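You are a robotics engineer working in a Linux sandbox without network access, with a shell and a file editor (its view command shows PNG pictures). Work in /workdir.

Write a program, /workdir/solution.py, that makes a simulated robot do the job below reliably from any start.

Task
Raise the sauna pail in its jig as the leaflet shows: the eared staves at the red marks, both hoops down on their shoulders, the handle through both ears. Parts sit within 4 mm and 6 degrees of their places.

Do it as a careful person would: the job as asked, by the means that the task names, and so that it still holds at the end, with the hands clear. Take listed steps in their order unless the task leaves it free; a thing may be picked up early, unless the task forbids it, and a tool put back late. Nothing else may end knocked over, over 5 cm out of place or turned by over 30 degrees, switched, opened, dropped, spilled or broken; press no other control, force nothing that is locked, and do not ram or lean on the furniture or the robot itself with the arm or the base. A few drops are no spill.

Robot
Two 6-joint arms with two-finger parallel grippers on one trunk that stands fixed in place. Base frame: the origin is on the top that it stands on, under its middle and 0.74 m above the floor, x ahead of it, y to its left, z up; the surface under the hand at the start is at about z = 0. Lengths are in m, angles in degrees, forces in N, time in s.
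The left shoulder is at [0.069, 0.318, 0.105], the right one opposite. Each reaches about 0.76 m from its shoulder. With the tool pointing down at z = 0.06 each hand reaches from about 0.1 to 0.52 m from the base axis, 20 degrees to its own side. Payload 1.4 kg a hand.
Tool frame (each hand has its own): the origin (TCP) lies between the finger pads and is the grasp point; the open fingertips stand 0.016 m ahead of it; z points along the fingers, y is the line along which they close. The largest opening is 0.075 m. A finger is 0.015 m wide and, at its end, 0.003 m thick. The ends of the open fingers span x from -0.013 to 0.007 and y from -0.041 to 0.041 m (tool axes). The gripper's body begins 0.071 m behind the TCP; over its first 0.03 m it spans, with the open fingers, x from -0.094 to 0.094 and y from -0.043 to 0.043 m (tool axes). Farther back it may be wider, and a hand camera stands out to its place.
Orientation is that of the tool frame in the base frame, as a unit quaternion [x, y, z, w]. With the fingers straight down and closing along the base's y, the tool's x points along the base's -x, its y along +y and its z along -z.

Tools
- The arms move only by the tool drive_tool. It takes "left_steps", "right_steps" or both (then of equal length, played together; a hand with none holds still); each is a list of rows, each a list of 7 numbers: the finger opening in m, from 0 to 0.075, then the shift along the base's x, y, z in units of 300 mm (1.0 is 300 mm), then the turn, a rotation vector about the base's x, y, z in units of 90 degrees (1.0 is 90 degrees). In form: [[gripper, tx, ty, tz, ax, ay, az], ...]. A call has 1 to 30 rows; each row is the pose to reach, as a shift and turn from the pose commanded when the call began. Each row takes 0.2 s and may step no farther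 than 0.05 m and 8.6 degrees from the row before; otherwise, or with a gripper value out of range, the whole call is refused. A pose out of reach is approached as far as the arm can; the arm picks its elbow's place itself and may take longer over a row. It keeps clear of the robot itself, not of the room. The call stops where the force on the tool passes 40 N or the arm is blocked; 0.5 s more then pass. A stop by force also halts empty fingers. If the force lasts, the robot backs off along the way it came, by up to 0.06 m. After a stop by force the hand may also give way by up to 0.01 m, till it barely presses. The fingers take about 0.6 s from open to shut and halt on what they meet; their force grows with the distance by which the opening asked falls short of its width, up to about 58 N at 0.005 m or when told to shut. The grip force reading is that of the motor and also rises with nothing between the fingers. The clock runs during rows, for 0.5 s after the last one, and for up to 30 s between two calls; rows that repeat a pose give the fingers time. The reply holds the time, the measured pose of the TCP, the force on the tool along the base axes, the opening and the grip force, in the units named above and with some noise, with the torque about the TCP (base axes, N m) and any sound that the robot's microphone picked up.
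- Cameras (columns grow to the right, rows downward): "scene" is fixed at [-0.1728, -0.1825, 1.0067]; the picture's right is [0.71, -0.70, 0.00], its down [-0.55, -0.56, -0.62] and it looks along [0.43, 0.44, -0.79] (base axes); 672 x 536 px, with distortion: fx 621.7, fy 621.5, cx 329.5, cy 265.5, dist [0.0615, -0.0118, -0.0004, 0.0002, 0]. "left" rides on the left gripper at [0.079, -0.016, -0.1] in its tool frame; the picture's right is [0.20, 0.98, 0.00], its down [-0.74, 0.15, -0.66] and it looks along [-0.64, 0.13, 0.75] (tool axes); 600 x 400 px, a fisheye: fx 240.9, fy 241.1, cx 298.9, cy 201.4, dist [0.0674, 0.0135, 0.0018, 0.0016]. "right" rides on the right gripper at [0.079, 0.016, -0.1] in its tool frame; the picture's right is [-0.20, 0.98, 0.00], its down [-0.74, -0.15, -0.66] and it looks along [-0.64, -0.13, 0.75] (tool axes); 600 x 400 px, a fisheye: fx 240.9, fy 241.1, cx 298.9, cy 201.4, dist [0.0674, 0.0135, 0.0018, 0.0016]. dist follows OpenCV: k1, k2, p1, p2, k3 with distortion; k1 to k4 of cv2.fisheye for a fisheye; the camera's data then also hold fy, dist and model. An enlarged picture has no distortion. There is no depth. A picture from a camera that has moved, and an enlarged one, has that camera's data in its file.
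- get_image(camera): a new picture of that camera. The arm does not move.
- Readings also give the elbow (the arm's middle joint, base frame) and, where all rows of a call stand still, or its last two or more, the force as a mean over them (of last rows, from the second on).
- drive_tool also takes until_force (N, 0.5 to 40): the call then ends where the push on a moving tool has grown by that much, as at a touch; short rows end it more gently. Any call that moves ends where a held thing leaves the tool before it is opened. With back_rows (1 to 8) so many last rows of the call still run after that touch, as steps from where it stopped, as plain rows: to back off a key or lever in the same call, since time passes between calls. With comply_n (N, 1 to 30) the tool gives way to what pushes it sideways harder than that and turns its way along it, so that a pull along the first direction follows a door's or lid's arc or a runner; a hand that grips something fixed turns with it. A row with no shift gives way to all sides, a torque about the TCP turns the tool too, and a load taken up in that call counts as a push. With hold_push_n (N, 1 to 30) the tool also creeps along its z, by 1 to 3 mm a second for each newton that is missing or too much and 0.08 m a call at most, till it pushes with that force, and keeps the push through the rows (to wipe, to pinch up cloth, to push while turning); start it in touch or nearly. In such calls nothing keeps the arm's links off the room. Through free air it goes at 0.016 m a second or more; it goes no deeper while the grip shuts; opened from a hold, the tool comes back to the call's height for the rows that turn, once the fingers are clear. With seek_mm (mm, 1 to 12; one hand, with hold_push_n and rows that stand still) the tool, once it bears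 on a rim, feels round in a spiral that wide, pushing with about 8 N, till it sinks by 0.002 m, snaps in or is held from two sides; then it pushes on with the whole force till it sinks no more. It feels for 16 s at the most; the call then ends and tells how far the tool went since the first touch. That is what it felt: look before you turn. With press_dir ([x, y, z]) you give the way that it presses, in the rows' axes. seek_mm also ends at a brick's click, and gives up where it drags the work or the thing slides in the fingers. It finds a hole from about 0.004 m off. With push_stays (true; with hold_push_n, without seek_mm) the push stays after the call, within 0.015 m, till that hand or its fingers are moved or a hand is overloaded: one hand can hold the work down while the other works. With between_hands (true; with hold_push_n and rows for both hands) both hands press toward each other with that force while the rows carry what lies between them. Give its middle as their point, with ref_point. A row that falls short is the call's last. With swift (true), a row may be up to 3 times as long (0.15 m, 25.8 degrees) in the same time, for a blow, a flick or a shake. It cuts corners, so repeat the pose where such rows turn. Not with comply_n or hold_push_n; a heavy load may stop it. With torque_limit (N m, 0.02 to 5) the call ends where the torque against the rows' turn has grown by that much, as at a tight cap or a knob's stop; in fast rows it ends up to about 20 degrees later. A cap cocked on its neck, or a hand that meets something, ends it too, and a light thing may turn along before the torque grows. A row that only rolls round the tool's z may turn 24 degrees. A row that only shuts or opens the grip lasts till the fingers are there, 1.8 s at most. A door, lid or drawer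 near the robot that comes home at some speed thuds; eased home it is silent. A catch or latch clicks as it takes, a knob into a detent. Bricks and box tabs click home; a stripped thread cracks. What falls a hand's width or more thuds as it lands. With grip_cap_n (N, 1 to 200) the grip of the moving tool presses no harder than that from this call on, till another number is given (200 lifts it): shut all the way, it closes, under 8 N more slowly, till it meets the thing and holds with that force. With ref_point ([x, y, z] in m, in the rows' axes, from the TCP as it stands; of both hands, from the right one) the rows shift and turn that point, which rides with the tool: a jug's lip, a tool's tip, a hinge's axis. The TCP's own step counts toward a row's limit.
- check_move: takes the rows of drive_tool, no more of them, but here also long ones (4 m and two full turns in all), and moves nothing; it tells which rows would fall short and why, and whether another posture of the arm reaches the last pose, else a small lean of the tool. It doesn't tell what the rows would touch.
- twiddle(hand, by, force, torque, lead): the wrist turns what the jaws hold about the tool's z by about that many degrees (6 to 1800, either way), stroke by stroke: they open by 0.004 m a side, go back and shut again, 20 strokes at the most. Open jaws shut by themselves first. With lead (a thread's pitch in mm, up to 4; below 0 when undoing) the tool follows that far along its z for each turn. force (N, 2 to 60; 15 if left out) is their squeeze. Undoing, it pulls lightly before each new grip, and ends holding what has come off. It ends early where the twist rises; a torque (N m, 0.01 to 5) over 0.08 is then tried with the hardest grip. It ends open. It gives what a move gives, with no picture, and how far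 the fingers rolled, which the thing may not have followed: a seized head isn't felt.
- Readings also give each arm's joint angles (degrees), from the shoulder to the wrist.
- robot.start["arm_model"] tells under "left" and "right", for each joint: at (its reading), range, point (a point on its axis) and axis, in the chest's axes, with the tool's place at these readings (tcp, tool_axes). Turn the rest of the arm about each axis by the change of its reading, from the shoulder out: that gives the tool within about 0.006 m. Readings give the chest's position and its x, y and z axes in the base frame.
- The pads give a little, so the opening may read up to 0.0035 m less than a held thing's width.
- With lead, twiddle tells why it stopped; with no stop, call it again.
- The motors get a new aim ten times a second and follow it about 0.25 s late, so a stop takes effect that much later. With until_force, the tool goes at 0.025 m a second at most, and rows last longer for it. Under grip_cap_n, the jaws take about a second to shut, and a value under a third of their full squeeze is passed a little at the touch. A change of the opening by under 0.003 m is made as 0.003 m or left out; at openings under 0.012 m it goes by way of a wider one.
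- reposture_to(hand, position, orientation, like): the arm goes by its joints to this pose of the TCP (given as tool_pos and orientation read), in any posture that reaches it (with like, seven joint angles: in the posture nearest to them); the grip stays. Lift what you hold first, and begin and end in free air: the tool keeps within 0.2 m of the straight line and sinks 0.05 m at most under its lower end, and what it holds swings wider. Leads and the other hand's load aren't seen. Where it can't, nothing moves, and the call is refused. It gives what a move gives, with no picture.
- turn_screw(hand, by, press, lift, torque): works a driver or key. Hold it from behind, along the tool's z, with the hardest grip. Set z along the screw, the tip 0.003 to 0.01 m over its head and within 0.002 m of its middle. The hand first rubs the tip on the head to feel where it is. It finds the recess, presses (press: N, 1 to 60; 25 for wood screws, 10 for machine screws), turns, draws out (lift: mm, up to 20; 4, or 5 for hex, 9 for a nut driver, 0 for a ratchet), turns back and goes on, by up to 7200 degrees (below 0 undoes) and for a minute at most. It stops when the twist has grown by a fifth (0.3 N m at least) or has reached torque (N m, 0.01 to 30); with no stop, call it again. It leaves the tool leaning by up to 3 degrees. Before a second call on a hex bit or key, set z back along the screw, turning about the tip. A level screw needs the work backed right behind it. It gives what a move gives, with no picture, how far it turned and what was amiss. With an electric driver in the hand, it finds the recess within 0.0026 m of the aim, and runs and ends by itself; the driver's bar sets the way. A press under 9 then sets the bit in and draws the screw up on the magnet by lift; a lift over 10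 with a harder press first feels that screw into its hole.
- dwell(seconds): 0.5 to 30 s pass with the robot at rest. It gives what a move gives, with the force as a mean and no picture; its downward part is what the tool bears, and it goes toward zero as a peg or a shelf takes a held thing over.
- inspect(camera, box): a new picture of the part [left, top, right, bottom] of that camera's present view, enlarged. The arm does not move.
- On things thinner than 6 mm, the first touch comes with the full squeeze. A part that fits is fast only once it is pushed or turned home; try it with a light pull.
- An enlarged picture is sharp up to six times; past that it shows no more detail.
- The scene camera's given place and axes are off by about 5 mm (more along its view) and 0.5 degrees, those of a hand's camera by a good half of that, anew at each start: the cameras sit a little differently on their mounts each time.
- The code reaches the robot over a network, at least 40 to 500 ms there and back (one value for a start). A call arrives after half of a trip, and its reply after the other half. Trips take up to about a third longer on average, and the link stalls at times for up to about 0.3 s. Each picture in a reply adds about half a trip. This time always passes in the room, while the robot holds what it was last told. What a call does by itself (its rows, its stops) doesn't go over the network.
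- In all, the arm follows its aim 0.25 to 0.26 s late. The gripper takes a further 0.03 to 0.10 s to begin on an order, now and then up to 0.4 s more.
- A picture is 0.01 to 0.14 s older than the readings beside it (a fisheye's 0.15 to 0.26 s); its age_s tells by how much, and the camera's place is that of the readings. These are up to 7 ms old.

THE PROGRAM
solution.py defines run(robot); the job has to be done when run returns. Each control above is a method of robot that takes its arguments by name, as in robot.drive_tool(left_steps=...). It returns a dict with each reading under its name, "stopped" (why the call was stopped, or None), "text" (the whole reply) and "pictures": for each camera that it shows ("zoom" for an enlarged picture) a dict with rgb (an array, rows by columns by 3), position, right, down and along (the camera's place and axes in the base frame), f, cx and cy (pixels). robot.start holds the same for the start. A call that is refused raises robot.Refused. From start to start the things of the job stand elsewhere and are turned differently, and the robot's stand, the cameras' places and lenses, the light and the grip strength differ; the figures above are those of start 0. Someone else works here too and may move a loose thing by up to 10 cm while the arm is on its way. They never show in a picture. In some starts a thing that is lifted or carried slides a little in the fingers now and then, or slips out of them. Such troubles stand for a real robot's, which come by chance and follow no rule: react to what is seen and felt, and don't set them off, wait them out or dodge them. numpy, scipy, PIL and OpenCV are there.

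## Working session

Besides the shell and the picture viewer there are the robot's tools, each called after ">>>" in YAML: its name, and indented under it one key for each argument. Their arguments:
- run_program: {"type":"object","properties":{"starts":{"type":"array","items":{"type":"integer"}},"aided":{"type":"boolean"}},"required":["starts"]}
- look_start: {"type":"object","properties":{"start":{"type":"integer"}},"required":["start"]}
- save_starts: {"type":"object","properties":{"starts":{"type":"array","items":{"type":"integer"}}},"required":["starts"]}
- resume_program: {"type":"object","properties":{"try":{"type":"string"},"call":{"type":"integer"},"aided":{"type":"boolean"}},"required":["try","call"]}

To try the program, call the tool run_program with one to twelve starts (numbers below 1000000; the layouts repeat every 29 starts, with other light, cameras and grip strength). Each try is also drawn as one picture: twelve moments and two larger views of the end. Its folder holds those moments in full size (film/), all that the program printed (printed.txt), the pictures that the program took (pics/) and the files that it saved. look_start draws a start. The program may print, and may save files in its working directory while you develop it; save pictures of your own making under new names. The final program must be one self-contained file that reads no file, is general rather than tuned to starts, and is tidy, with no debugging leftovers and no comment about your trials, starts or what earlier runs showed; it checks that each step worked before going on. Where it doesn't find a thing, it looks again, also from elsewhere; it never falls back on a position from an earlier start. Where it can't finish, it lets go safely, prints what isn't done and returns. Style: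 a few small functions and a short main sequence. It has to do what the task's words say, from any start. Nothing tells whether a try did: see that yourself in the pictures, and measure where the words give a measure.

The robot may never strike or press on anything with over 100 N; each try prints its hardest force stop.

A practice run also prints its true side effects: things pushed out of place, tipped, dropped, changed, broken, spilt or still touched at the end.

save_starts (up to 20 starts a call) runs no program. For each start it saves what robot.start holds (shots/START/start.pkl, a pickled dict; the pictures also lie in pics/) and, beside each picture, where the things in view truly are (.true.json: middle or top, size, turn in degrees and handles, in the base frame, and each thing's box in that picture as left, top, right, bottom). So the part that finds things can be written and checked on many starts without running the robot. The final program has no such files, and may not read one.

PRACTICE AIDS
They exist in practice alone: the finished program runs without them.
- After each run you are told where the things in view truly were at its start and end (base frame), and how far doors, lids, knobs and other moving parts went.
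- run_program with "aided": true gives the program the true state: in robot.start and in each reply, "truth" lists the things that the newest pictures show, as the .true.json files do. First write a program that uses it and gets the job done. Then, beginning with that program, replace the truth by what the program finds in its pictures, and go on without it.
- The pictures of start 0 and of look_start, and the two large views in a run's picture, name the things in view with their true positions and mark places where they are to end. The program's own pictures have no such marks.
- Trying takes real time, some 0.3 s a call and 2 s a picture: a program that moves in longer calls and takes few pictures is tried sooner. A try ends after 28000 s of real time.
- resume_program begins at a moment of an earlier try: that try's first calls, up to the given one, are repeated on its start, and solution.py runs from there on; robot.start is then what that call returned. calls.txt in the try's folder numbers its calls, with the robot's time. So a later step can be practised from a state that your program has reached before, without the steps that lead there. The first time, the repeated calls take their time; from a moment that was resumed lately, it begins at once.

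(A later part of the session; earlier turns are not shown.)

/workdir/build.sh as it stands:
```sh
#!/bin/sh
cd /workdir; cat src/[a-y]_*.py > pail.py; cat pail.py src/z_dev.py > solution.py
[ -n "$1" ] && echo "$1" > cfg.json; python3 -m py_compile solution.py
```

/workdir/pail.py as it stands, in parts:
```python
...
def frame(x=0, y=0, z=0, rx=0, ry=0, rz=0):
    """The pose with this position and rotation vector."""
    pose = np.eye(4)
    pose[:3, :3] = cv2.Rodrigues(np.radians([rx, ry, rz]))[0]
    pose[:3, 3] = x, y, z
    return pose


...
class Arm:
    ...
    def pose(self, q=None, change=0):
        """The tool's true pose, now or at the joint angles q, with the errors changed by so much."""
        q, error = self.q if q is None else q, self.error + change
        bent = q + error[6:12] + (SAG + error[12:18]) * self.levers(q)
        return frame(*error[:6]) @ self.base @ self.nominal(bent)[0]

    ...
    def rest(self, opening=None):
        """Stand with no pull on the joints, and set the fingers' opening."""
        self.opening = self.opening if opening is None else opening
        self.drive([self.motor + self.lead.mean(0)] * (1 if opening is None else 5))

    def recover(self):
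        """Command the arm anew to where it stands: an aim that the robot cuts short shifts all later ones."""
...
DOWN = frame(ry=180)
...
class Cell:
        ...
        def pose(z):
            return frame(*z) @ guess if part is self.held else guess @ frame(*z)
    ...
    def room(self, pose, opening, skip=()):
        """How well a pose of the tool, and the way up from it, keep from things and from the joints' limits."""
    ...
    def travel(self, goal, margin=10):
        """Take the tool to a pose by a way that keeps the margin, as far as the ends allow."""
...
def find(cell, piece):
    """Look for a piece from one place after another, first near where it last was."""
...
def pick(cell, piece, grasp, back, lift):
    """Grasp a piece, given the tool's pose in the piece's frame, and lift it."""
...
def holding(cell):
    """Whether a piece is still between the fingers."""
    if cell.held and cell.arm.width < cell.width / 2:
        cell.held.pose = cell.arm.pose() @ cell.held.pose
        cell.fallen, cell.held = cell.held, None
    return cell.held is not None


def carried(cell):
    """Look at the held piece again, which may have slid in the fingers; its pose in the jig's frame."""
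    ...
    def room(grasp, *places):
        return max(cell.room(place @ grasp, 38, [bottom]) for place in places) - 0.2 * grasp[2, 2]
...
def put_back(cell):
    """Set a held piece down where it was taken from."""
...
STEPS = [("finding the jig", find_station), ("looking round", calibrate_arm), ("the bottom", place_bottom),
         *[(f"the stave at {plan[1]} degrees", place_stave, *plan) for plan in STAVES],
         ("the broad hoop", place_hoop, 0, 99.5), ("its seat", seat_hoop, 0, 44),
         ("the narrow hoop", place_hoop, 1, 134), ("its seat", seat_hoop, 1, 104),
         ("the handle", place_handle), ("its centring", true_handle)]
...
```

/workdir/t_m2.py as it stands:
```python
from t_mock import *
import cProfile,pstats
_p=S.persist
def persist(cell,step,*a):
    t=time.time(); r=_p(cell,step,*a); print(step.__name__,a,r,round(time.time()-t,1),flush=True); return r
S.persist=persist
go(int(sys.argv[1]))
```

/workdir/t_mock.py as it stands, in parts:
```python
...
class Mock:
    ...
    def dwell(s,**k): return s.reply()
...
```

View /workdir/runs/048_start106/film.png

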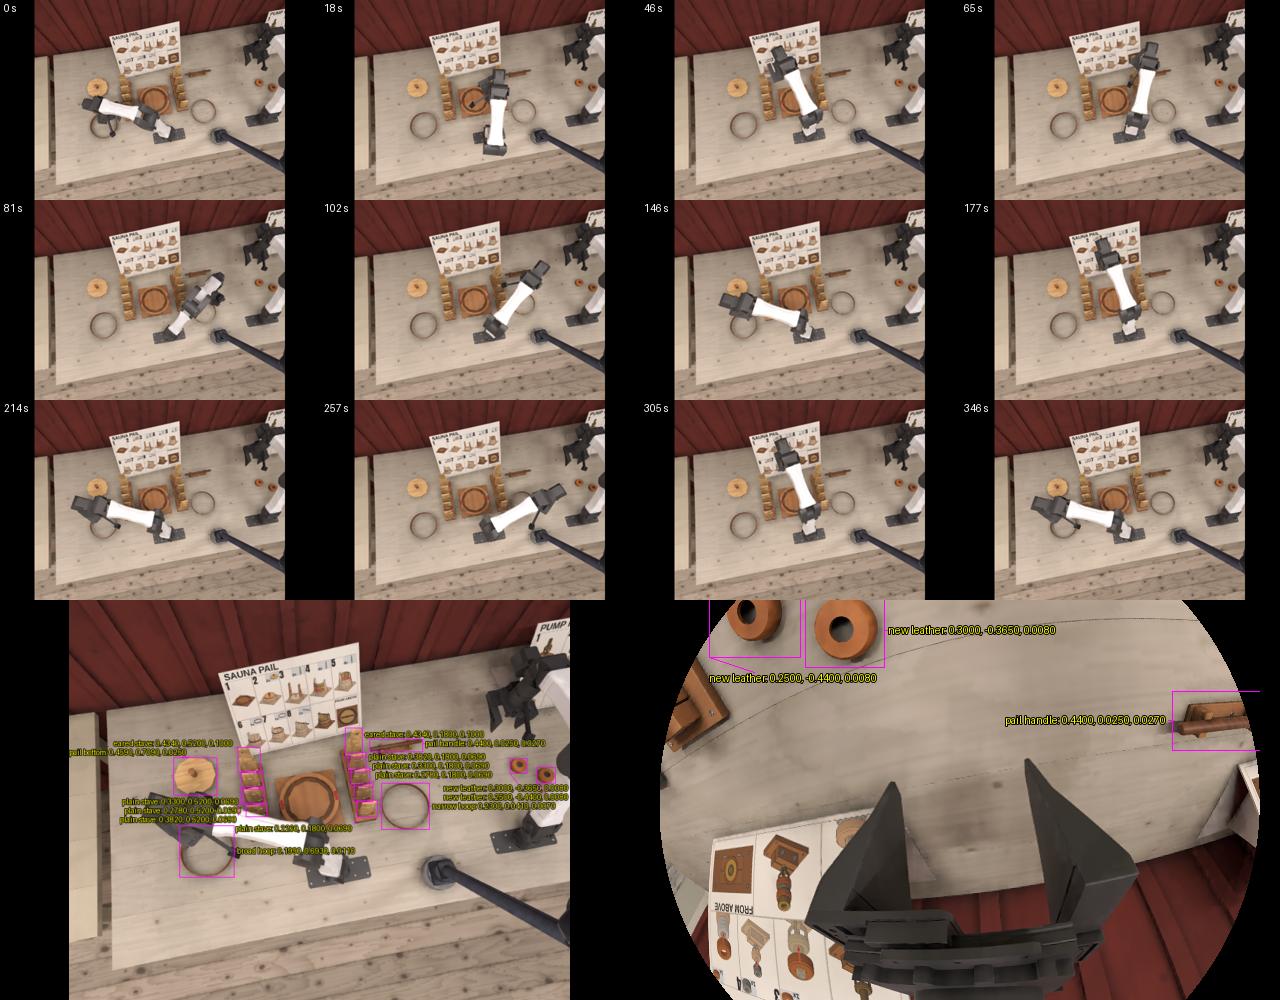

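```bash
cd /workdir; cat > x_reach.py <<'E'
def probe(cell):
    arm = cell.arm; raw = cell.robot.r
    hoop = cell.hoops[1]
    if holding(cell): return
    find(cell, hoop); print('hoop at', hoop.pose[:3, 3])
    pinch = frame(hoop.inner + 0.9, 6, hoop.height + 4.5, rz=-90) @ DOWN @ frame(ry=-38)
    poses = [hoop.pose @ frame(rz=turn) for turn in range(0, 360, 15)]
    hoop.pose = max(poses, key=lambda pose: cell.room(pose @ pinch, 18, [hoop]))
    pick(cell, hoop, pinch, 25, 30); print('picked', arm.q, arm.width)
    g = lambda: raw.dwell(seconds=0.5)['left_grip_force']
    print('grip', g()); arm.recover(); print('grip after recover', g()); arm.rest(); print('grip after a row', g())
    way = frame(0, -7, 228, rx=6) @ frame(rz=145)
    cell.travel(way @ inv(hoop.pose), 12); carried(cell); print('over', arm.q, arm.width, g())
    arm.recover(); carried(cell); print('grip', g())
    put_back(cell); print('put back')
STEPS[2:] = [('probe', probe)]
E
./build.sh '{"keep":0,"extra":"/workdir/x_reach.py"}'
```

```text
(no output)
```

>>> run_program:
  starts: [6,76]
  aided: true

```text
start 6: the program ran to its end; ended at 149 s after 66 calls; force stops 0; side effects: none; picture: runs/049_start6/film.png
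truly, at the start (base frame, m): pail bottom middle [0.486, 0.691, 0.025], turned -78.0 degrees; plain stave middle [0.226, 0.52, 0.069], turned -90.0 degrees; plain stave middle [0.278, 0.52, 0.069], turned -90.0 degrees; plain stave middle [0.33, 0.52, 0.069], turned -90.0 degrees; plain stave middle [0.382, 0.52, 0.069], turned -90.0 degrees; eared stave middle [0.434, 0.52, 0.1], turned -90.0 degrees; plain stave middle [0.226, 0.18, 0.069], turned -90.0 degrees; plain stave middle [0.278, 0.18, 0.069], turned -90.0 degrees; plain stave middle [0.33, 0.18, 0.069], turned -90.0 degrees; plain stave middle [0.382, 0.18, 0.069], turned -90.0 degrees; eared stave middle [0.434, 0.18, 0.1], turned -90.0 degrees; broad hoop middle [0.278, 0.715, 0.011], turned -75.0 degrees; narrow hoop middle [0.179, 0.033, 0.007], turned -99.0 degrees; pail handle middle [0.44, 0.025, 0.027], turned -90.0 degrees; new leather middle [0.3, -0.365, 0.008], turned -90.0 degrees; new leather middle [0.25, -0.44, 0.008], turned -90.0 degrees
truly, at the end (base frame, m): pail bottom middle [0.486, 0.691, 0.025], turned -78.0 degrees; plain stave middle [0.226, 0.52, 0.069], turned -90.0 degrees; plain stave middle [0.278, 0.52, 0.069], turned -90.0 degrees; plain stave middle [0.33, 0.52, 0.069], turned -90.0 degrees; plain stave middle [0.382, 0.52, 0.069], turned -90.0 degrees; eared stave middle [0.434, 0.52, 0.1], turned -90.0 degrees; plain stave middle [0.226, 0.18, 0.069], turned -90.0 degrees; plain stave middle [0.278, 0.18, 0.069], turned -90.0 degrees; plain stave middle [0.33, 0.18, 0.069], turned -90.0 degrees; plain stave middle [0.382, 0.18, 0.069], turned -90.0 degrees; eared stave middle [0.434, 0.18, 0.1], turned -90.0 degrees; broad hoop middle [0.278, 0.715, 0.011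], turned -75.0 degrees; narrow hoop middle [0.178, 0.031, 0.007], turned -99.0 degrees; pail handle middle [0.44, 0.025, 0.027], turned -90.0 degrees; new leather middle [0.3, -0.365, 0.008], turned -90.0 degrees; new leather middle [0.25, -0.44, 0.008], turned -90.0 degrees
hoop at [-121.11 -318.89   -1.86]
picked [ 67.94 -23.53 143.85  35.11 117.77  43.95] 1.7
grip 59.5
grip after recover 58.4
grip after a row 59.2
over [ -3.93 -29.71 101.59  80.98 122.71  38.65] 1.7 59.0
grip 59.2
put back
== end: call 61, 222s cpu 22 0:0 1:1 2:16

start 76: the program ran to its end; ended at 146 s after 63 calls; force stops 0; side effects: none; picture: runs/049_start76/film.png
truly, at the start (base frame, m): pail bottom middle [0.437, 0.678, 0.025], turned -83.0 degrees; plain stave middle [0.226, 0.52, 0.069], turned -90.0 degrees; plain stave middle [0.278, 0.52, 0.069], turned -90.0 degrees; plain stave middle [0.33, 0.52, 0.069], turned -90.0 degrees; plain stave middle [0.382, 0.52, 0.069], turned -90.0 degrees; eared stave middle [0.434, 0.52, 0.1], turned -90.0 degrees; plain stave middle [0.226, 0.18, 0.069], turned -90.0 degrees; plain stave middle [0.278, 0.18, 0.069], turned -90.0 degrees; plain stave middle [0.33, 0.18, 0.069], turned -90.0 degrees; plain stave middle [0.382, 0.18, 0.069], turned -90.0 degrees; eared stave middle [0.434, 0.18, 0.1], turned -90.0 degrees; broad hoop middle [0.231, 0.695, 0.011], turned -103.0 degrees; narrow hoop middle [0.18, 0.013, 0.007], turned -63.0 degrees; pail handle middle [0.44, 0.025, 0.027], turned -90.0 degrees; new leather middle [0.3, -0.365, 0.008], turned -90.0 degrees; new leather middle [0.25, -0.44, 0.008], turned -90.0 degrees
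truly, at the end (base frame, m): plain stave middle [0.226, 0.52, 0.069], turned -90.0 degrees; plain stave middle [0.278, 0.52, 0.069], turned -90.0 degrees; plain stave middle [0.33, 0.52, 0.069], turned -90.0 degrees; plain stave middle [0.382, 0.52, 0.069], turned -90.0 degrees; eared stave middle [0.434, 0.52, 0.1], turned -90.0 degrees; plain stave middle [0.226, 0.18, 0.069], turned -90.0 degrees; plain stave middle [0.278, 0.18, 0.069], turned -90.0 degrees; plain stave middle [0.33, 0.18, 0.069], turned -90.0 degrees; eared stave middle [0.434, 0.18, 0.1], turned -90.0 degrees; broad hoop middle [0.231, 0.695, 0.011], turned -103.0 degrees; narrow hoop middle [0.18, 0.013, 0.007], turned -60.0 degrees; pail handle middle [0.44, 0.025, 0.027], turned -90.0 degrees; new leather middle [0.3, -0.365, 0.008], turned -90.0 degrees; new leather middle [0.25, -0.44, 0.008], turned -90.0 degrees; spacer ring middle [0.28, -0.61, 0.117], turned -90.0 degrees; cracked leather middle [0.28, -0.61, 0.127], turned -90.0 degrees
hoop at [-119.8  -337.54   -1.2 ]
picked [ 49.25  14.61 108.01  42.47  54.13 -68.35] 2.0
grip 52.2
grip after recover 51.9
grip after a row 51.7
over [ -0.87 -28.46 101.4   83.14 126.35  41.25] 1.5 51.6
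grip 52.0
   SLID at call 48 narrow hoop [ 1.09 -0.34  3.66 -0.73 -1.78  0.64]
put back
== end: call 58, 206s cpu 22 0:0 1:1 2:16
```

```bash
cd /workdir; cat runs/0[34]*/printed.txt | grep '^Trouble\|^Not done\|^NOT DONE' | cut -c1-90 | sort | uniq -c | sort -rn; ls -d runs/0[34]* | wc -l; grep -l 'slipped\|left the tool' runs/0[2-4]*/printed.txt | tr '\n' ' '; (timeout 400 python3 t_m2.py 5 2>&1 | tail -25)
```

```text
     78 Trouble: the way is blocked
     12 Trouble: the narrow hoop is not where it was
     12 Trouble: dropped
     10 Trouble: the plain stave does not go down
      9 Trouble: the eared stave does not go down
      7 Trouble: the narrow hoop was not found
      7 Trouble: the broad hoop was not down
      7 Trouble: the bottom is not where it was
      6 Trouble: the plain stave is lost
      5 NOT DONE the narrow hoop
      4 Trouble: the narrow hoop was not down
      4 Trouble: the handle was not found
      4 Trouble: a pose is out of reach
      4 NOT DONE the stave at 270 degrees
      3 Trouble: the plain stave is off its seat
      3 Trouble: the plain stave is not where it was
      3 Trouble: the broad hoop slipped out of the fingers
      3 Trouble: forced
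      2 Trouble: the narrow hoop slipped out of the fingers
      2 Trouble: the eared stave is lost
      2 Trouble: the bottom is off its seat
      2 Trouble: the arm was stopped: stopped in row 9 (left hand): the held thing left the tool; 
      2 Trouble: the arm was stopped: stopped in row 30 (left hand): the held thing left the tool;
      2 Trouble: the arm was stopped: stopped in row 16 (left hand): the held thing left the tool;
      2 NOT DONE the stave at 54 degrees
      2 NOT DONE probe
      1 Trouble: the right camera does not find the jig
      1 Trouble: the plain stave is not over its place
      1 Trouble: the narrow hoop does not go down
      1 Trouble: the handle's tip is not seen before the hole
      1 Trouble: the handle is not where it was
      1 Trouble: the fingers are not round the handle
      1 Trouble: the fingers are not round the eared stave
      1 Trouble: the eared stave is not where it was
      1 Trouble: the broad hoop is not down
      1 Trouble: the arm was stopped: stopped in row 7 (left hand): the held thing left the tool; 
      1 Trouble: the arm was stopped: stopped in row 3 (left hand): the arm was blocked; the comma
      1 Trouble: the arm was stopped: stopped in row 13 (left hand): the held thing left the tool;
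      1 Trouble: the arm was stopped: stopped in row 11 (left hand): the held thing left the tool;
      1 Trouble: no free way was found
      1 Not done: the narrow hoop, its seat, the handle, its centring
      1 Not done: the handle, its centring
      1 NOT DONE the stave at 306 degrees
      1 NOT DONE the stave at 198 degrees
      1 NOT DONE the handle
99
runs/031_start6/printed.txt runs/032_start6/printed.txt runs/033_start6/printed.txt runs/034_start6/printed.txt runs/035_start31/printed.txt runs/035_start51/printed.txt runs/036_start53/printed.txt runs/039_start68/printed.txt runs/040_start18/printed.txt runs/042_start75/printed.txt runs/042_start81/printed.txt runs/043_start85/printed.txt runs/043_start90/printed.txt runs/044_start106/printed.txt runs/048_start106/printed.txt place_bottom () True 8.7
place_stave (4, 90, -1, 38, 4, 145) True 4.5
place_stave (9, 270, 1, 45, 8, 145) True 3.3
place_stave (0, 126, -1, 40, -7, 122) True 1.6
place_stave (6, 234, 1, 42, -9, 123) True 3.6
place_stave (5, 198, -1, -5, 0, 113) True 7.9
place_stave (2, 162, -1, 25, -5, 123) True 3.7
place_stave (1, 54, -1, 0, -8, 119) True 1.3
place_stave (3, 18, -1, 15, 0, 113) True 2.2
place_stave (7, 306, 1, 0, 0, 119) True 2.5
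place_stave (8, 342, 1, 25, -5, 123) True 3.6
place_hoop (0, 99.5) True 5.6
seat_hoop (0, 44) True 1.7
place_hoop (1, 134) True 3.7
seat_hoop (1, 104) True 1.4
place_handle () True 2.0
Trouble: the handle does not lie midway in upright ears
Trouble: the handle does not lie midway in upright ears
Trouble: the handle does not lie midway in upright ears
Trouble: the handle does not lie midway in upright ears
Trouble: the handle does not lie midway in upright ears
true_handle () False 18.6
FAILED 5 its centring
put_back () True 0.0
start 5 calls 1125 rows 4849 time 79
```

```bash
cd /workdir; for f in $(grep -l 'slipped\|left the tool' runs/0[2-4]*/printed.txt); do d=$(dirname $f); echo "== $d"; if [ -f $d/log.txt ]; then awk '/^== /{s=$0} /left the tool/ && /!!/{print "   ", s}' $d/log.txt; else grep 'Trouble' $f | cut -c1-120; fi; done; cat runs/043_start90/printed.txt; grep -n 'dwell' runs/043_start90/calls.txt; wc -l runs/043_start90/calls.txt; grep -n dwell runs/040_start18/calls.txt
```

```text
== runs/031_start6
    == 13 the broad hoop: call 385, 1397s
    == 15 the narrow hoop: call 481, 1640s
== runs/032_start6
    == 15 the narrow hoop: call 481, 0s
== runs/033_start6
    == 15 the narrow hoop: call 481, 0s
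== runs/034_start6
    == 15 the narrow hoop: call 481, 0s
== runs/035_start31
    == 13 the broad hoop: call 396, 1997s
== runs/035_start51
    == 13 the broad hoop: call 403, 1968s
== runs/036_start53
    == 15 the narrow hoop: call 471, 1685s
== runs/039_start68
    == 2 the bottom: call 16, 101s
== runs/040_start18
Trouble: the way is blocked
Trouble: the way is blocked
Trouble: the way is blocked
Trouble: the arm was stopped: stopped in row 13 (left hand): the held thing left the tool; the commanded pose is now the
Trouble: the handle was not found
Trouble: the handle was not found
Trouble: the handle was not found
== runs/042_start75
    == 13 the broad hoop: call 412, 1456s
== runs/042_start81
    == 15 the narrow hoop: call 591, 1938s
== runs/043_start85
Trouble: the broad hoop slipped out of the fingers
Trouble: the narrow hoop slipped out of the fingers
== runs/043_start90
Trouble: the arm was stopped: stopped in row 11 (left hand): the held thing left the tool; the commanded pose is now the
== runs/044_start106
    == 13 the broad hoop: call 410, 1584s
== runs/048_start106
    == 2 probe: call 16, 87s
Trouble: the arm was stopped: stopped in row 11 (left hand): the held thing left the tool; the commanded pose is now the measured one
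The pail is raised.
551:551 995.0 s dwell
755 runs/043_start90/calls.txt
609:609 908.1 s dwell
647:647 947.6 s dwell
827:827 1160.2 s dwell
829:829 1166.5 s dwell
846:846 1210.5 s dwell
864:864 1262.8 s dwell
882:882 1315.5 s dwell
```

```bash
cd /workdir; ./build.sh; cp pail.py solution.py; cp pail.py old/pail_050.py; cp -r src old/src_050; grep -n 'open(\|pickle\|import os\|CFG' solution.py; python3 -m pyflakes solution.py 2>/dev/null; wc -l solution.py
```

```text
1259 solution.py
```

>>> run_program:
  starts: [93,94,95,96,97,98,99,100,101,102,103,104]

```text
start 93: the program ran to its end; ended at 1088 s after 716 calls; force stops 0; side effects: none; picture: runs/050_start93/film.png
truly, at the start (base frame, m): pail bottom middle [0.486, 0.691, 0.025], turned -78.0 degrees; plain stave middle [0.226, 0.52, 0.069], turned -90.0 degrees; plain stave middle [0.278, 0.52, 0.069], turned -90.0 degrees; plain stave middle [0.33, 0.52, 0.069], turned -90.0 degrees; plain stave middle [0.382, 0.52, 0.069], turned -90.0 degrees; eared stave middle [0.434, 0.52, 0.1], turned -90.0 degrees; plain stave middle [0.226, 0.18, 0.069], turned -90.0 degrees; plain stave middle [0.278, 0.18, 0.069], turned -90.0 degrees; plain stave middle [0.33, 0.18, 0.069], turned -90.0 degrees; plain stave middle [0.382, 0.18, 0.069], turned -90.0 degrees; eared stave middle [0.434, 0.18, 0.1], turned -90.0 degrees; broad hoop middle [0.278, 0.715, 0.011], turned -75.0 degrees; narrow hoop middle [0.179, 0.033, 0.007], turned -99.0 degrees; pail handle middle [0.44, 0.025, 0.027], turned -90.0 degrees; new leather middle [0.3, -0.365, 0.008], turned -90.0 degrees; new leather middle [0.25, -0.44, 0.008], turned -90.0 degrees
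truly, at the end (base frame, m): pail bottom middle [0.3, 0.35, 0.047], turned -90.0 degrees; plain stave middle [0.257, 0.41, 0.075], turned -144.0 degrees; plain stave middle [0.343, 0.409, 0.075], turned 144.0 degrees; plain stave middle [0.23, 0.372, 0.075], turned -108.0 degrees; plain stave middle [0.37, 0.373, 0.075], turned 109.0 degrees; eared stave middle [0.3, 0.425, 0.106], turned 180.0 degrees; plain stave middle [0.231, 0.326, 0.075], turned -72.0 degrees; plain stave middle [0.257, 0.29, 0.075], turned -35.0 degrees; plain stave middle [0.343, 0.29, 0.075], turned 36.0 degrees; plain stave middle [0.37, 0.327, 0.075], turned 72.0 degrees; eared stave middle [0.3, 0.276, 0.106], turned 0.0 degrees; broad hoop middle [0.3, 0.35, 0.055], turned -35.0 degrees; narrow hoop middle [0.3, 0.35, 0.111], turned -13.0 degrees; pail handle middle [0.3, 0.35, 0.179], turned -90.0 degrees; new leather middle [0.3, -0.365, 0.008], turned -90.0 degrees; new leather middle [0.25, -0.44, 0.008], turned -90.0 degrees
The pail is raised.

start 94: the simulator could not run this start; take another

start 95: the program ran to its end; ended at 1247 s after 743 calls; force stops 0; side effects: none; picture: runs/050_start95/film.png
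truly, at the start (base frame, m): pail bottom middle [0.594, 0.584, 0.025], turned -78.0 degrees; plain stave middle [0.226, 0.52, 0.069], turned -90.0 degrees; plain stave middle [0.278, 0.52, 0.069], turned -90.0 degrees; plain stave middle [0.33, 0.52, 0.069], turned -90.0 degrees; plain stave middle [0.382, 0.52, 0.069], turned -90.0 degrees; eared stave middle [0.434, 0.52, 0.1], turned -90.0 degrees; plain stave middle [0.226, 0.18, 0.069], turned -90.0 degrees; plain stave middle [0.278, 0.18, 0.069], turned -90.0 degrees; plain stave middle [0.33, 0.18, 0.069], turned -90.0 degrees; plain stave middle [0.382, 0.18, 0.069], turned -90.0 degrees; eared stave middle [0.434, 0.18, 0.1], turned -90.0 degrees; broad hoop middle [0.2, 0.691, 0.011], turned -102.0 degrees; narrow hoop middle [0.247, -0.015, 0.007], turned -89.0 degrees; pail handle middle [0.44, 0.025, 0.027], turned -90.0 degrees; new leather middle [0.3, -0.365, 0.008], turned -90.0 degrees; new leather middle [0.25, -0.44, 0.008], turned -90.0 degrees
truly, at the end (base frame, m): pail bottom middle [0.3, 0.35, 0.047], turned -162.0 degrees; plain stave middle [0.257, 0.409, 0.075], turned -144.0 degrees; plain stave middle [0.344, 0.409, 0.075], turned 144.0 degrees; plain stave middle [0.23, 0.372, 0.075], turned -108.0 degrees; plain stave middle [0.37, 0.372, 0.075], turned 108.0 degrees; eared stave middle [0.301, 0.424, 0.106], turned 180.0 degrees; plain stave middle [0.23, 0.327, 0.075], turned -72.0 degrees; plain stave middle [0.257, 0.29, 0.075], turned -36.0 degrees; plain stave middle [0.343, 0.29, 0.075], turned 36.0 degrees; plain stave middle [0.37, 0.327, 0.075], turned 72.0 degrees; eared stave middle [0.3, 0.276, 0.106], turned 0.0 degrees; broad hoop middle [0.3, 0.35, 0.055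], turned -62.0 degrees; narrow hoop middle [0.3, 0.35, 0.111], turned -34.0 degrees; pail handle middle [0.3, 0.349, 0.179], turned -91.0 degrees; new leather middle [0.3, -0.365, 0.008], turned -90.0 degrees; new leather middle [0.25, -0.44, 0.008], turned -90.0 degrees
The pail is raised.

start 96: the program ran to its end; ended at 1012 s after 710 calls; force stops 0; side effects: none; picture: runs/050_start96/film.png
truly, at the start (base frame, m): pail bottom middle [0.378, 0.733, 0.025], turned -97.0 degrees; plain stave middle [0.226, 0.52, 0.069], turned -90.0 degrees; plain stave middle [0.278, 0.52, 0.069], turned -90.0 degrees; plain stave middle [0.33, 0.52, 0.069], turned -90.0 degrees; plain stave middle [0.382, 0.52, 0.069], turned -90.0 degrees; eared stave middle [0.434, 0.52, 0.1], turned -90.0 degrees; plain stave middle [0.226, 0.18, 0.069], turned -90.0 degrees; plain stave middle [0.278, 0.18, 0.069], turned -90.0 degrees; plain stave middle [0.33, 0.18, 0.069], turned -90.0 degrees; plain stave middle [0.382, 0.18, 0.069], turned -90.0 degrees; eared stave middle [0.434, 0.18, 0.1], turned -90.0 degrees; broad hoop middle [0.185, 0.671, 0.011], turned -79.0 degrees; narrow hoop middle [0.278, 0.021, 0.007], turned -99.0 degrees; pail handle middle [0.44, 0.025, 0.027], turned -90.0 degrees; new leather middle [0.3, -0.365, 0.008], turned -90.0 degrees; new leather middle [0.25, -0.44, 0.008], turned -90.0 degrees
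truly, at the end (base frame, m): pail bottom middle [0.301, 0.35, 0.047], turned 162.0 degrees; plain stave middle [0.258, 0.41, 0.075], turned -144.0 degrees; plain stave middle [0.344, 0.409, 0.075], turned 144.0 degrees; plain stave middle [0.23, 0.372, 0.075], turned -108.0 degrees; plain stave middle [0.37, 0.372, 0.075], turned 108.0 degrees; eared stave middle [0.301, 0.425, 0.106], turned 180.0 degrees; plain stave middle [0.231, 0.326, 0.075], turned -71.0 degrees; plain stave middle [0.257, 0.29, 0.075], turned -36.0 degrees; plain stave middle [0.344, 0.291, 0.075], turned 36.0 degrees; plain stave middle [0.37, 0.327, 0.075], turned 72.0 degrees; eared stave middle [0.301, 0.277, 0.106], turned 1.0 degrees; broad hoop middle [0.3, 0.35, 0.055], turned -113.0 degrees; narrow hoop middle [0.3, 0.351, 0.111], turned -59.0 degrees; pail handle middle [0.301, 0.349, 0.179], turned -90.0 degrees; new leather middle [0.3, -0.365, 0.008], turned -90.0 degrees; new leather middle [0.25, -0.44, 0.008], turned -90.0 degrees
The pail is raised.

start 97: the program ran to its end; ended at 1270 s after 705 calls; force stops 0; side effects: none; picture: runs/050_start97/film.png
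truly, at the start (base frame, m): pail bottom middle [0.575, 0.64, 0.025], turned -85.0 degrees; plain stave middle [0.226, 0.52, 0.069], turned -90.0 degrees; plain stave middle [0.278, 0.52, 0.069], turned -90.0 degrees; plain stave middle [0.33, 0.52, 0.069], turned -90.0 degrees; plain stave middle [0.382, 0.52, 0.069], turned -90.0 degrees; eared stave middle [0.434, 0.52, 0.1], turned -90.0 degrees; plain stave middle [0.226, 0.18, 0.069], turned -90.0 degrees; plain stave middle [0.278, 0.18, 0.069], turned -90.0 degrees; plain stave middle [0.33, 0.18, 0.069], turned -90.0 degrees; plain stave middle [0.382, 0.18, 0.069], turned -90.0 degrees; eared stave middle [0.434, 0.18, 0.1], turned -90.0 degrees; broad hoop middle [0.265, 0.672, 0.011], turned -87.0 degrees; narrow hoop middle [0.231, 0.0, 0.007], turned -75.0 degrees; pail handle middle [0.44, 0.025, 0.027], turned -90.0 degrees; new leather middle [0.3, -0.365, 0.008], turned -90.0 degrees; new leather middle [0.25, -0.44, 0.008], turned -90.0 degrees
truly, at the end (base frame, m): pail bottom middle [0.3, 0.35, 0.047], turned -126.0 degrees; plain stave middle [0.259, 0.407, 0.075], turned -144.0 degrees; plain stave middle [0.344, 0.409, 0.075], turned 143.0 degrees; plain stave middle [0.232, 0.371, 0.075], turned -108.0 degrees; plain stave middle [0.37, 0.373, 0.075], turned 107.0 degrees; eared stave middle [0.301, 0.424, 0.106], turned 179.0 degrees; plain stave middle [0.23, 0.325, 0.075], turned -71.0 degrees; plain stave middle [0.257, 0.289, 0.075], turned -35.0 degrees; plain stave middle [0.343, 0.291, 0.075], turned 36.0 degrees; plain stave middle [0.369, 0.328, 0.075], turned 72.0 degrees; eared stave middle [0.3, 0.276, 0.106], turned 1.0 degrees; broad hoop middle [0.299, 0.35, 0.055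], turned -91.0 degrees; narrow hoop middle [0.3, 0.35, 0.111], turned 10.0 degrees; pail handle middle [0.301, 0.351, 0.179], turned -91.0 degrees; new leather middle [0.3, -0.365, 0.008], turned -90.0 degrees; new leather middle [0.25, -0.44, 0.008], turned -90.0 degrees
The pail is raised.

start 98: the program ran to its end; ended at 1185 s after 753 calls; force stops 0; side effects: none; picture: runs/050_start98/film.png
truly, at the start (base frame, m): pail bottom middle [0.515, 0.66, 0.025], turned -65.0 degrees; plain stave middle [0.226, 0.52, 0.069], turned -90.0 degrees; plain stave middle [0.278, 0.52, 0.069], turned -90.0 degrees; plain stave middle [0.33, 0.52, 0.069], turned -90.0 degrees; plain stave middle [0.382, 0.52, 0.069], turned -90.0 degrees; eared stave middle [0.434, 0.52, 0.1], turned -90.0 degrees; plain stave middle [0.226, 0.18, 0.069], turned -90.0 degrees; plain stave middle [0.278, 0.18, 0.069], turned -90.0 degrees; plain stave middle [0.33, 0.18, 0.069], turned -90.0 degrees; plain stave middle [0.382, 0.18, 0.069], turned -90.0 degrees; eared stave middle [0.434, 0.18, 0.1], turned -90.0 degrees; broad hoop middle [0.259, 0.689, 0.011], turned -104.0 degrees; narrow hoop middle [0.218, -0.004, 0.007], turned -61.0 degrees; pail handle middle [0.44, 0.025, 0.027], turned -90.0 degrees; new leather middle [0.3, -0.365, 0.008], turned -90.0 degrees; new leather middle [0.25, -0.44, 0.008], turned -90.0 degrees
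truly, at the end (base frame, m): pail bottom middle [0.3, 0.35, 0.047], turned -126.0 degrees; plain stave middle [0.257, 0.41, 0.075], turned -144.0 degrees; plain stave middle [0.344, 0.409, 0.075], turned 144.0 degrees; plain stave middle [0.23, 0.372, 0.075], turned -109.0 degrees; plain stave middle [0.37, 0.372, 0.075], turned 108.0 degrees; eared stave middle [0.301, 0.424, 0.106], turned 180.0 degrees; plain stave middle [0.23, 0.326, 0.075], turned -71.0 degrees; plain stave middle [0.258, 0.29, 0.075], turned -36.0 degrees; plain stave middle [0.344, 0.291, 0.075], turned 36.0 degrees; plain stave middle [0.37, 0.327, 0.075], turned 72.0 degrees; eared stave middle [0.301, 0.276, 0.106], turned 1.0 degrees; broad hoop middle [0.3, 0.35, 0.055], turned -108.0 degrees; narrow hoop middle [0.3, 0.35, 0.111], turned 147.0 degrees; pail handle middle [0.301, 0.349, 0.179], turned -90.0 degrees; new leather middle [0.3, -0.365, 0.008], turned -90.0 degrees; new leather middle [0.25, -0.44, 0.008], turned -90.0 degrees
Trouble: the broad hoop slipped out of the fingers
Trouble: the narrow hoop is not where it was
The pail is raised.

start 99: the program ran to its end; ended at 1231 s after 799 calls; force stops 0; side effects: none; picture: runs/050_start99/film.png
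truly, at the start (base frame, m): pail bottom middle [0.418, 0.679, 0.025], turned -73.0 degrees; plain stave middle [0.226, 0.52, 0.069], turned -90.0 degrees; plain stave middle [0.278, 0.52, 0.069], turned -90.0 degrees; plain stave middle [0.33, 0.52, 0.069], turned -90.0 degrees; plain stave middle [0.382, 0.52, 0.069], turned -90.0 degrees; eared stave middle [0.434, 0.52, 0.1], turned -90.0 degrees; plain stave middle [0.226, 0.18, 0.069], turned -90.0 degrees; plain stave middle [0.278, 0.18, 0.069], turned -90.0 degrees; plain stave middle [0.33, 0.18, 0.069], turned -90.0 degrees; plain stave middle [0.382, 0.18, 0.069], turned -90.0 degrees; eared stave middle [0.434, 0.18, 0.1], turned -90.0 degrees; broad hoop middle [0.184, 0.689, 0.011], turned -80.0 degrees; narrow hoop middle [0.293, 0.009, 0.007], turned -53.0 degrees; pail handle middle [0.44, 0.025, 0.027], turned -90.0 degrees; new leather middle [0.3, -0.365, 0.008], turned -90.0 degrees; leaflet middle [0.632, 0.312, 0.133], turned -92.0 degrees
truly, at the end (base frame, m): pail bottom middle [0.3, 0.35, 0.047], turned -162.0 degrees; plain stave middle [0.257, 0.409, 0.075], turned -144.0 degrees; plain stave middle [0.343, 0.409, 0.075], turned 144.0 degrees; plain stave middle [0.23, 0.372, 0.075], turned -108.0 degrees; plain stave middle [0.37, 0.373, 0.075], turned 108.0 degrees; eared stave middle [0.3, 0.425, 0.106], turned 180.0 degrees; plain stave middle [0.23, 0.328, 0.075], turned -71.0 degrees; plain stave middle [0.256, 0.291, 0.075], turned -36.0 degrees; plain stave middle [0.344, 0.291, 0.075], turned 36.0 degrees; plain stave middle [0.37, 0.328, 0.075], turned 72.0 degrees; eared stave middle [0.3, 0.277, 0.106], turned 0.0 degrees; broad hoop middle [0.3, 0.35, 0.055],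 turned -158.0 degrees; narrow hoop middle [0.3, 0.351, 0.111], turned -15.0 degrees; pail handle middle [0.3, 0.35, 0.179], turned -90.0 degrees; new leather middle [0.3, -0.365, 0.008], turned -90.0 degrees; new leather middle [0.25, -0.44, 0.008], turned -90.0 degrees
Trouble: the broad hoop is not where it was
The pail is raised.

start 100: the simulator could not run this start; take another

start 101: the program ran to its end; ended at 1126 s after 730 calls; force stops 0; side effects: none; picture: runs/050_start101/film.png
truly, at the start (base frame, m): pail bottom middle [0.466, 0.681, 0.025], turned -72.0 degrees; plain stave middle [0.226, 0.52, 0.069], turned -90.0 degrees; plain stave middle [0.278, 0.52, 0.069], turned -90.0 degrees; plain stave middle [0.33, 0.52, 0.069], turned -90.0 degrees; plain stave middle [0.382, 0.52, 0.069], turned -90.0 degrees; eared stave middle [0.434, 0.52, 0.1], turned -90.0 degrees; plain stave middle [0.226, 0.18, 0.069], turned -90.0 degrees; plain stave middle [0.278, 0.18, 0.069], turned -90.0 degrees; plain stave middle [0.33, 0.18, 0.069], turned -90.0 degrees; plain stave middle [0.382, 0.18, 0.069], turned -90.0 degrees; eared stave middle [0.434, 0.18, 0.1], turned -90.0 degrees; broad hoop middle [0.261, 0.694, 0.011], turned -93.0 degrees; narrow hoop middle [0.213, -0.007, 0.007], turned -106.0 degrees; pail handle middle [0.44, 0.025, 0.027], turned -90.0 degrees; new leather middle [0.3, -0.365, 0.008], turned -90.0 degrees; new leather middle [0.25, -0.44, 0.008], turned -90.0 degrees
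truly, at the end (base frame, m): pail bottom middle [0.3, 0.35, 0.047], turned -90.0 degrees; plain stave middle [0.257, 0.409, 0.075], turned -144.0 degrees; plain stave middle [0.344, 0.409, 0.075], turned 144.0 degrees; plain stave middle [0.23, 0.373, 0.075], turned -109.0 degrees; plain stave middle [0.37, 0.373, 0.075], turned 108.0 degrees; eared stave middle [0.301, 0.425, 0.106], turned 180.0 degrees; plain stave middle [0.23, 0.327, 0.075], turned -72.0 degrees; plain stave middle [0.256, 0.291, 0.075], turned -36.0 degrees; plain stave middle [0.344, 0.291, 0.075], turned 36.0 degrees; plain stave middle [0.37, 0.327, 0.075], turned 72.0 degrees; eared stave middle [0.3, 0.277, 0.106], turned 0.0 degrees; broad hoop middle [0.3, 0.35, 0.055], turned -98.0 degrees; narrow hoop middle [0.3, 0.351, 0.111], turned -21.0 degrees; pail handle middle [0.301, 0.35, 0.179], turned -90.0 degrees; new leather middle [0.3, -0.365, 0.008], turned -90.0 degrees; new leather middle [0.25, -0.44, 0.008], turned -90.0 degrees
The pail is raised.

start 102: the program ran to its end; ended at 1060 s after 789 calls; force stops 0; side effects: none; picture: runs/050_start102/film.png
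truly, at the start (base frame, m): pail bottom middle [0.453, 0.68, 0.025], turned -91.0 degrees; plain stave middle [0.226, 0.52, 0.069], turned -90.0 degrees; plain stave middle [0.278, 0.52, 0.069], turned -90.0 degrees; plain stave middle [0.33, 0.52, 0.069], turned -90.0 degrees; plain stave middle [0.382, 0.52, 0.069], turned -90.0 degrees; eared stave middle [0.434, 0.52, 0.1], turned -90.0 degrees; plain stave middle [0.226, 0.18, 0.069], turned -90.0 degrees; plain stave middle [0.278, 0.18, 0.069], turned -90.0 degrees; plain stave middle [0.33, 0.18, 0.069], turned -90.0 degrees; plain stave middle [0.382, 0.18, 0.069], turned -90.0 degrees; eared stave middle [0.434, 0.18, 0.1], turned -90.0 degrees; broad hoop middle [0.225, 0.665, 0.011], turned -79.0 degrees; narrow hoop middle [0.276, -0.011, 0.007], turned -79.0 degrees; pail handle middle [0.44, 0.025, 0.027], turned -90.0 degrees; new leather middle [0.3, -0.365, 0.008], turned -90.0 degrees; new leather middle [0.25, -0.44, 0.008], turned -90.0 degrees
truly, at the end (base frame, m): pail bottom middle [0.3, 0.35, 0.047], turned -162.0 degrees; plain stave middle [0.257, 0.41, 0.075], turned -144.0 degrees; plain stave middle [0.344, 0.409, 0.075], turned 145.0 degrees; plain stave middle [0.23, 0.373, 0.075], turned -109.0 degrees; plain stave middle [0.37, 0.373, 0.075], turned 109.0 degrees; eared stave middle [0.301, 0.424, 0.106], turned -180.0 degrees; plain stave middle [0.23, 0.328, 0.075], turned -72.0 degrees; plain stave middle [0.256, 0.291, 0.075], turned -36.0 degrees; plain stave middle [0.344, 0.291, 0.075], turned 36.0 degrees; plain stave middle [0.37, 0.328, 0.075], turned 71.0 degrees; eared stave middle [0.3, 0.276, 0.106], turned 0.0 degrees; broad hoop middle [0.3, 0.35, 0.055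], turned -40.0 degrees; narrow hoop middle [0.3, 0.35, 0.111], turned -39.0 degrees; pail handle middle [0.3, 0.35, 0.179], turned -90.0 degrees; new leather middle [0.3, -0.365, 0.008], turned -90.0 degrees; new leather middle [0.25, -0.44, 0.008], turned -90.0 degrees
The pail is raised.

start 103: the simulator could not run this start; take another

start 104: the program ran to its end; ended at 1123 s after 740 calls; force stops 0; side effects: none; picture: runs/050_start104/film.png
truly, at the start (base frame, m): pail bottom middle [0.422, 0.682, 0.025], turned -115.0 degrees; plain stave middle [0.226, 0.52, 0.069], turned -90.0 degrees; plain stave middle [0.278, 0.52, 0.069], turned -90.0 degrees; plain stave middle [0.33, 0.52, 0.069], turned -90.0 degrees; plain stave middle [0.382, 0.52, 0.069], turned -90.0 degrees; eared stave middle [0.434, 0.52, 0.1], turned -90.0 degrees; plain stave middle [0.226, 0.18, 0.069], turned -90.0 degrees; plain stave middle [0.278, 0.18, 0.069], turned -90.0 degrees; plain stave middle [0.33, 0.18, 0.069], turned -90.0 degrees; plain stave middle [0.382, 0.18, 0.069], turned -90.0 degrees; eared stave middle [0.434, 0.18, 0.1], turned -90.0 degrees; broad hoop middle [0.197, 0.686, 0.011], turned -94.0 degrees; narrow hoop middle [0.288, 0.012, 0.007], turned -90.0 degrees; pail handle middle [0.44, 0.025, 0.027], turned -90.0 degrees; new leather middle [0.3, -0.365, 0.008], turned -90.0 degrees; new leather middle [0.25, -0.44, 0.008], turned -90.0 degrees
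truly, at the end (base frame, m): pail bottom middle [0.3, 0.35, 0.047], turned -90.0 degrees; plain stave middle [0.257, 0.409, 0.075], turned -144.0 degrees; plain stave middle [0.343, 0.409, 0.075], turned 144.0 degrees; plain stave middle [0.23, 0.372, 0.075], turned -108.0 degrees; plain stave middle [0.37, 0.373, 0.075], turned 109.0 degrees; eared stave middle [0.3, 0.424, 0.106], turned 180.0 degrees; plain stave middle [0.23, 0.327, 0.075], turned -71.0 degrees; plain stave middle [0.257, 0.29, 0.075], turned -36.0 degrees; plain stave middle [0.344, 0.29, 0.075], turned 36.0 degrees; plain stave middle [0.37, 0.327, 0.075], turned 72.0 degrees; eared stave middle [0.3, 0.276, 0.106], turned 0.0 degrees; broad hoop middle [0.3, 0.35, 0.055], turned -129.0 degrees; narrow hoop middle [0.3, 0.35, 0.111], turned -19.0 degrees; pail handle middle [0.301, 0.349, 0.179], turned -90.0 degrees; new leather middle [0.3, -0.365, 0.008], turned -90.0 degrees; new leather middle [0.25, -0.44, 0.008], turned -90.0 degrees
Trouble: the broad hoop is not where it was
The pail is raised.
```

```bash
cd /workdir; cmp solution.py old/pail_050.py && cmp solution.py runs/050_start104/solution.py && echo same; ls -d runs/05*; cat runs/050_*/printed.txt | sort | uniq -c
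```

```text
same
runs/050_start101
runs/050_start102
runs/050_start104
runs/050_start93
runs/050_start95
runs/050_start96
runs/050_start97
runs/050_start98
runs/050_start99
      9 The pail is raised.
      2 Trouble: the broad hoop is not where it was
      1 Trouble: the broad hoop slipped out of the fingers
      1 Trouble: the narrow hoop is not where it was
```

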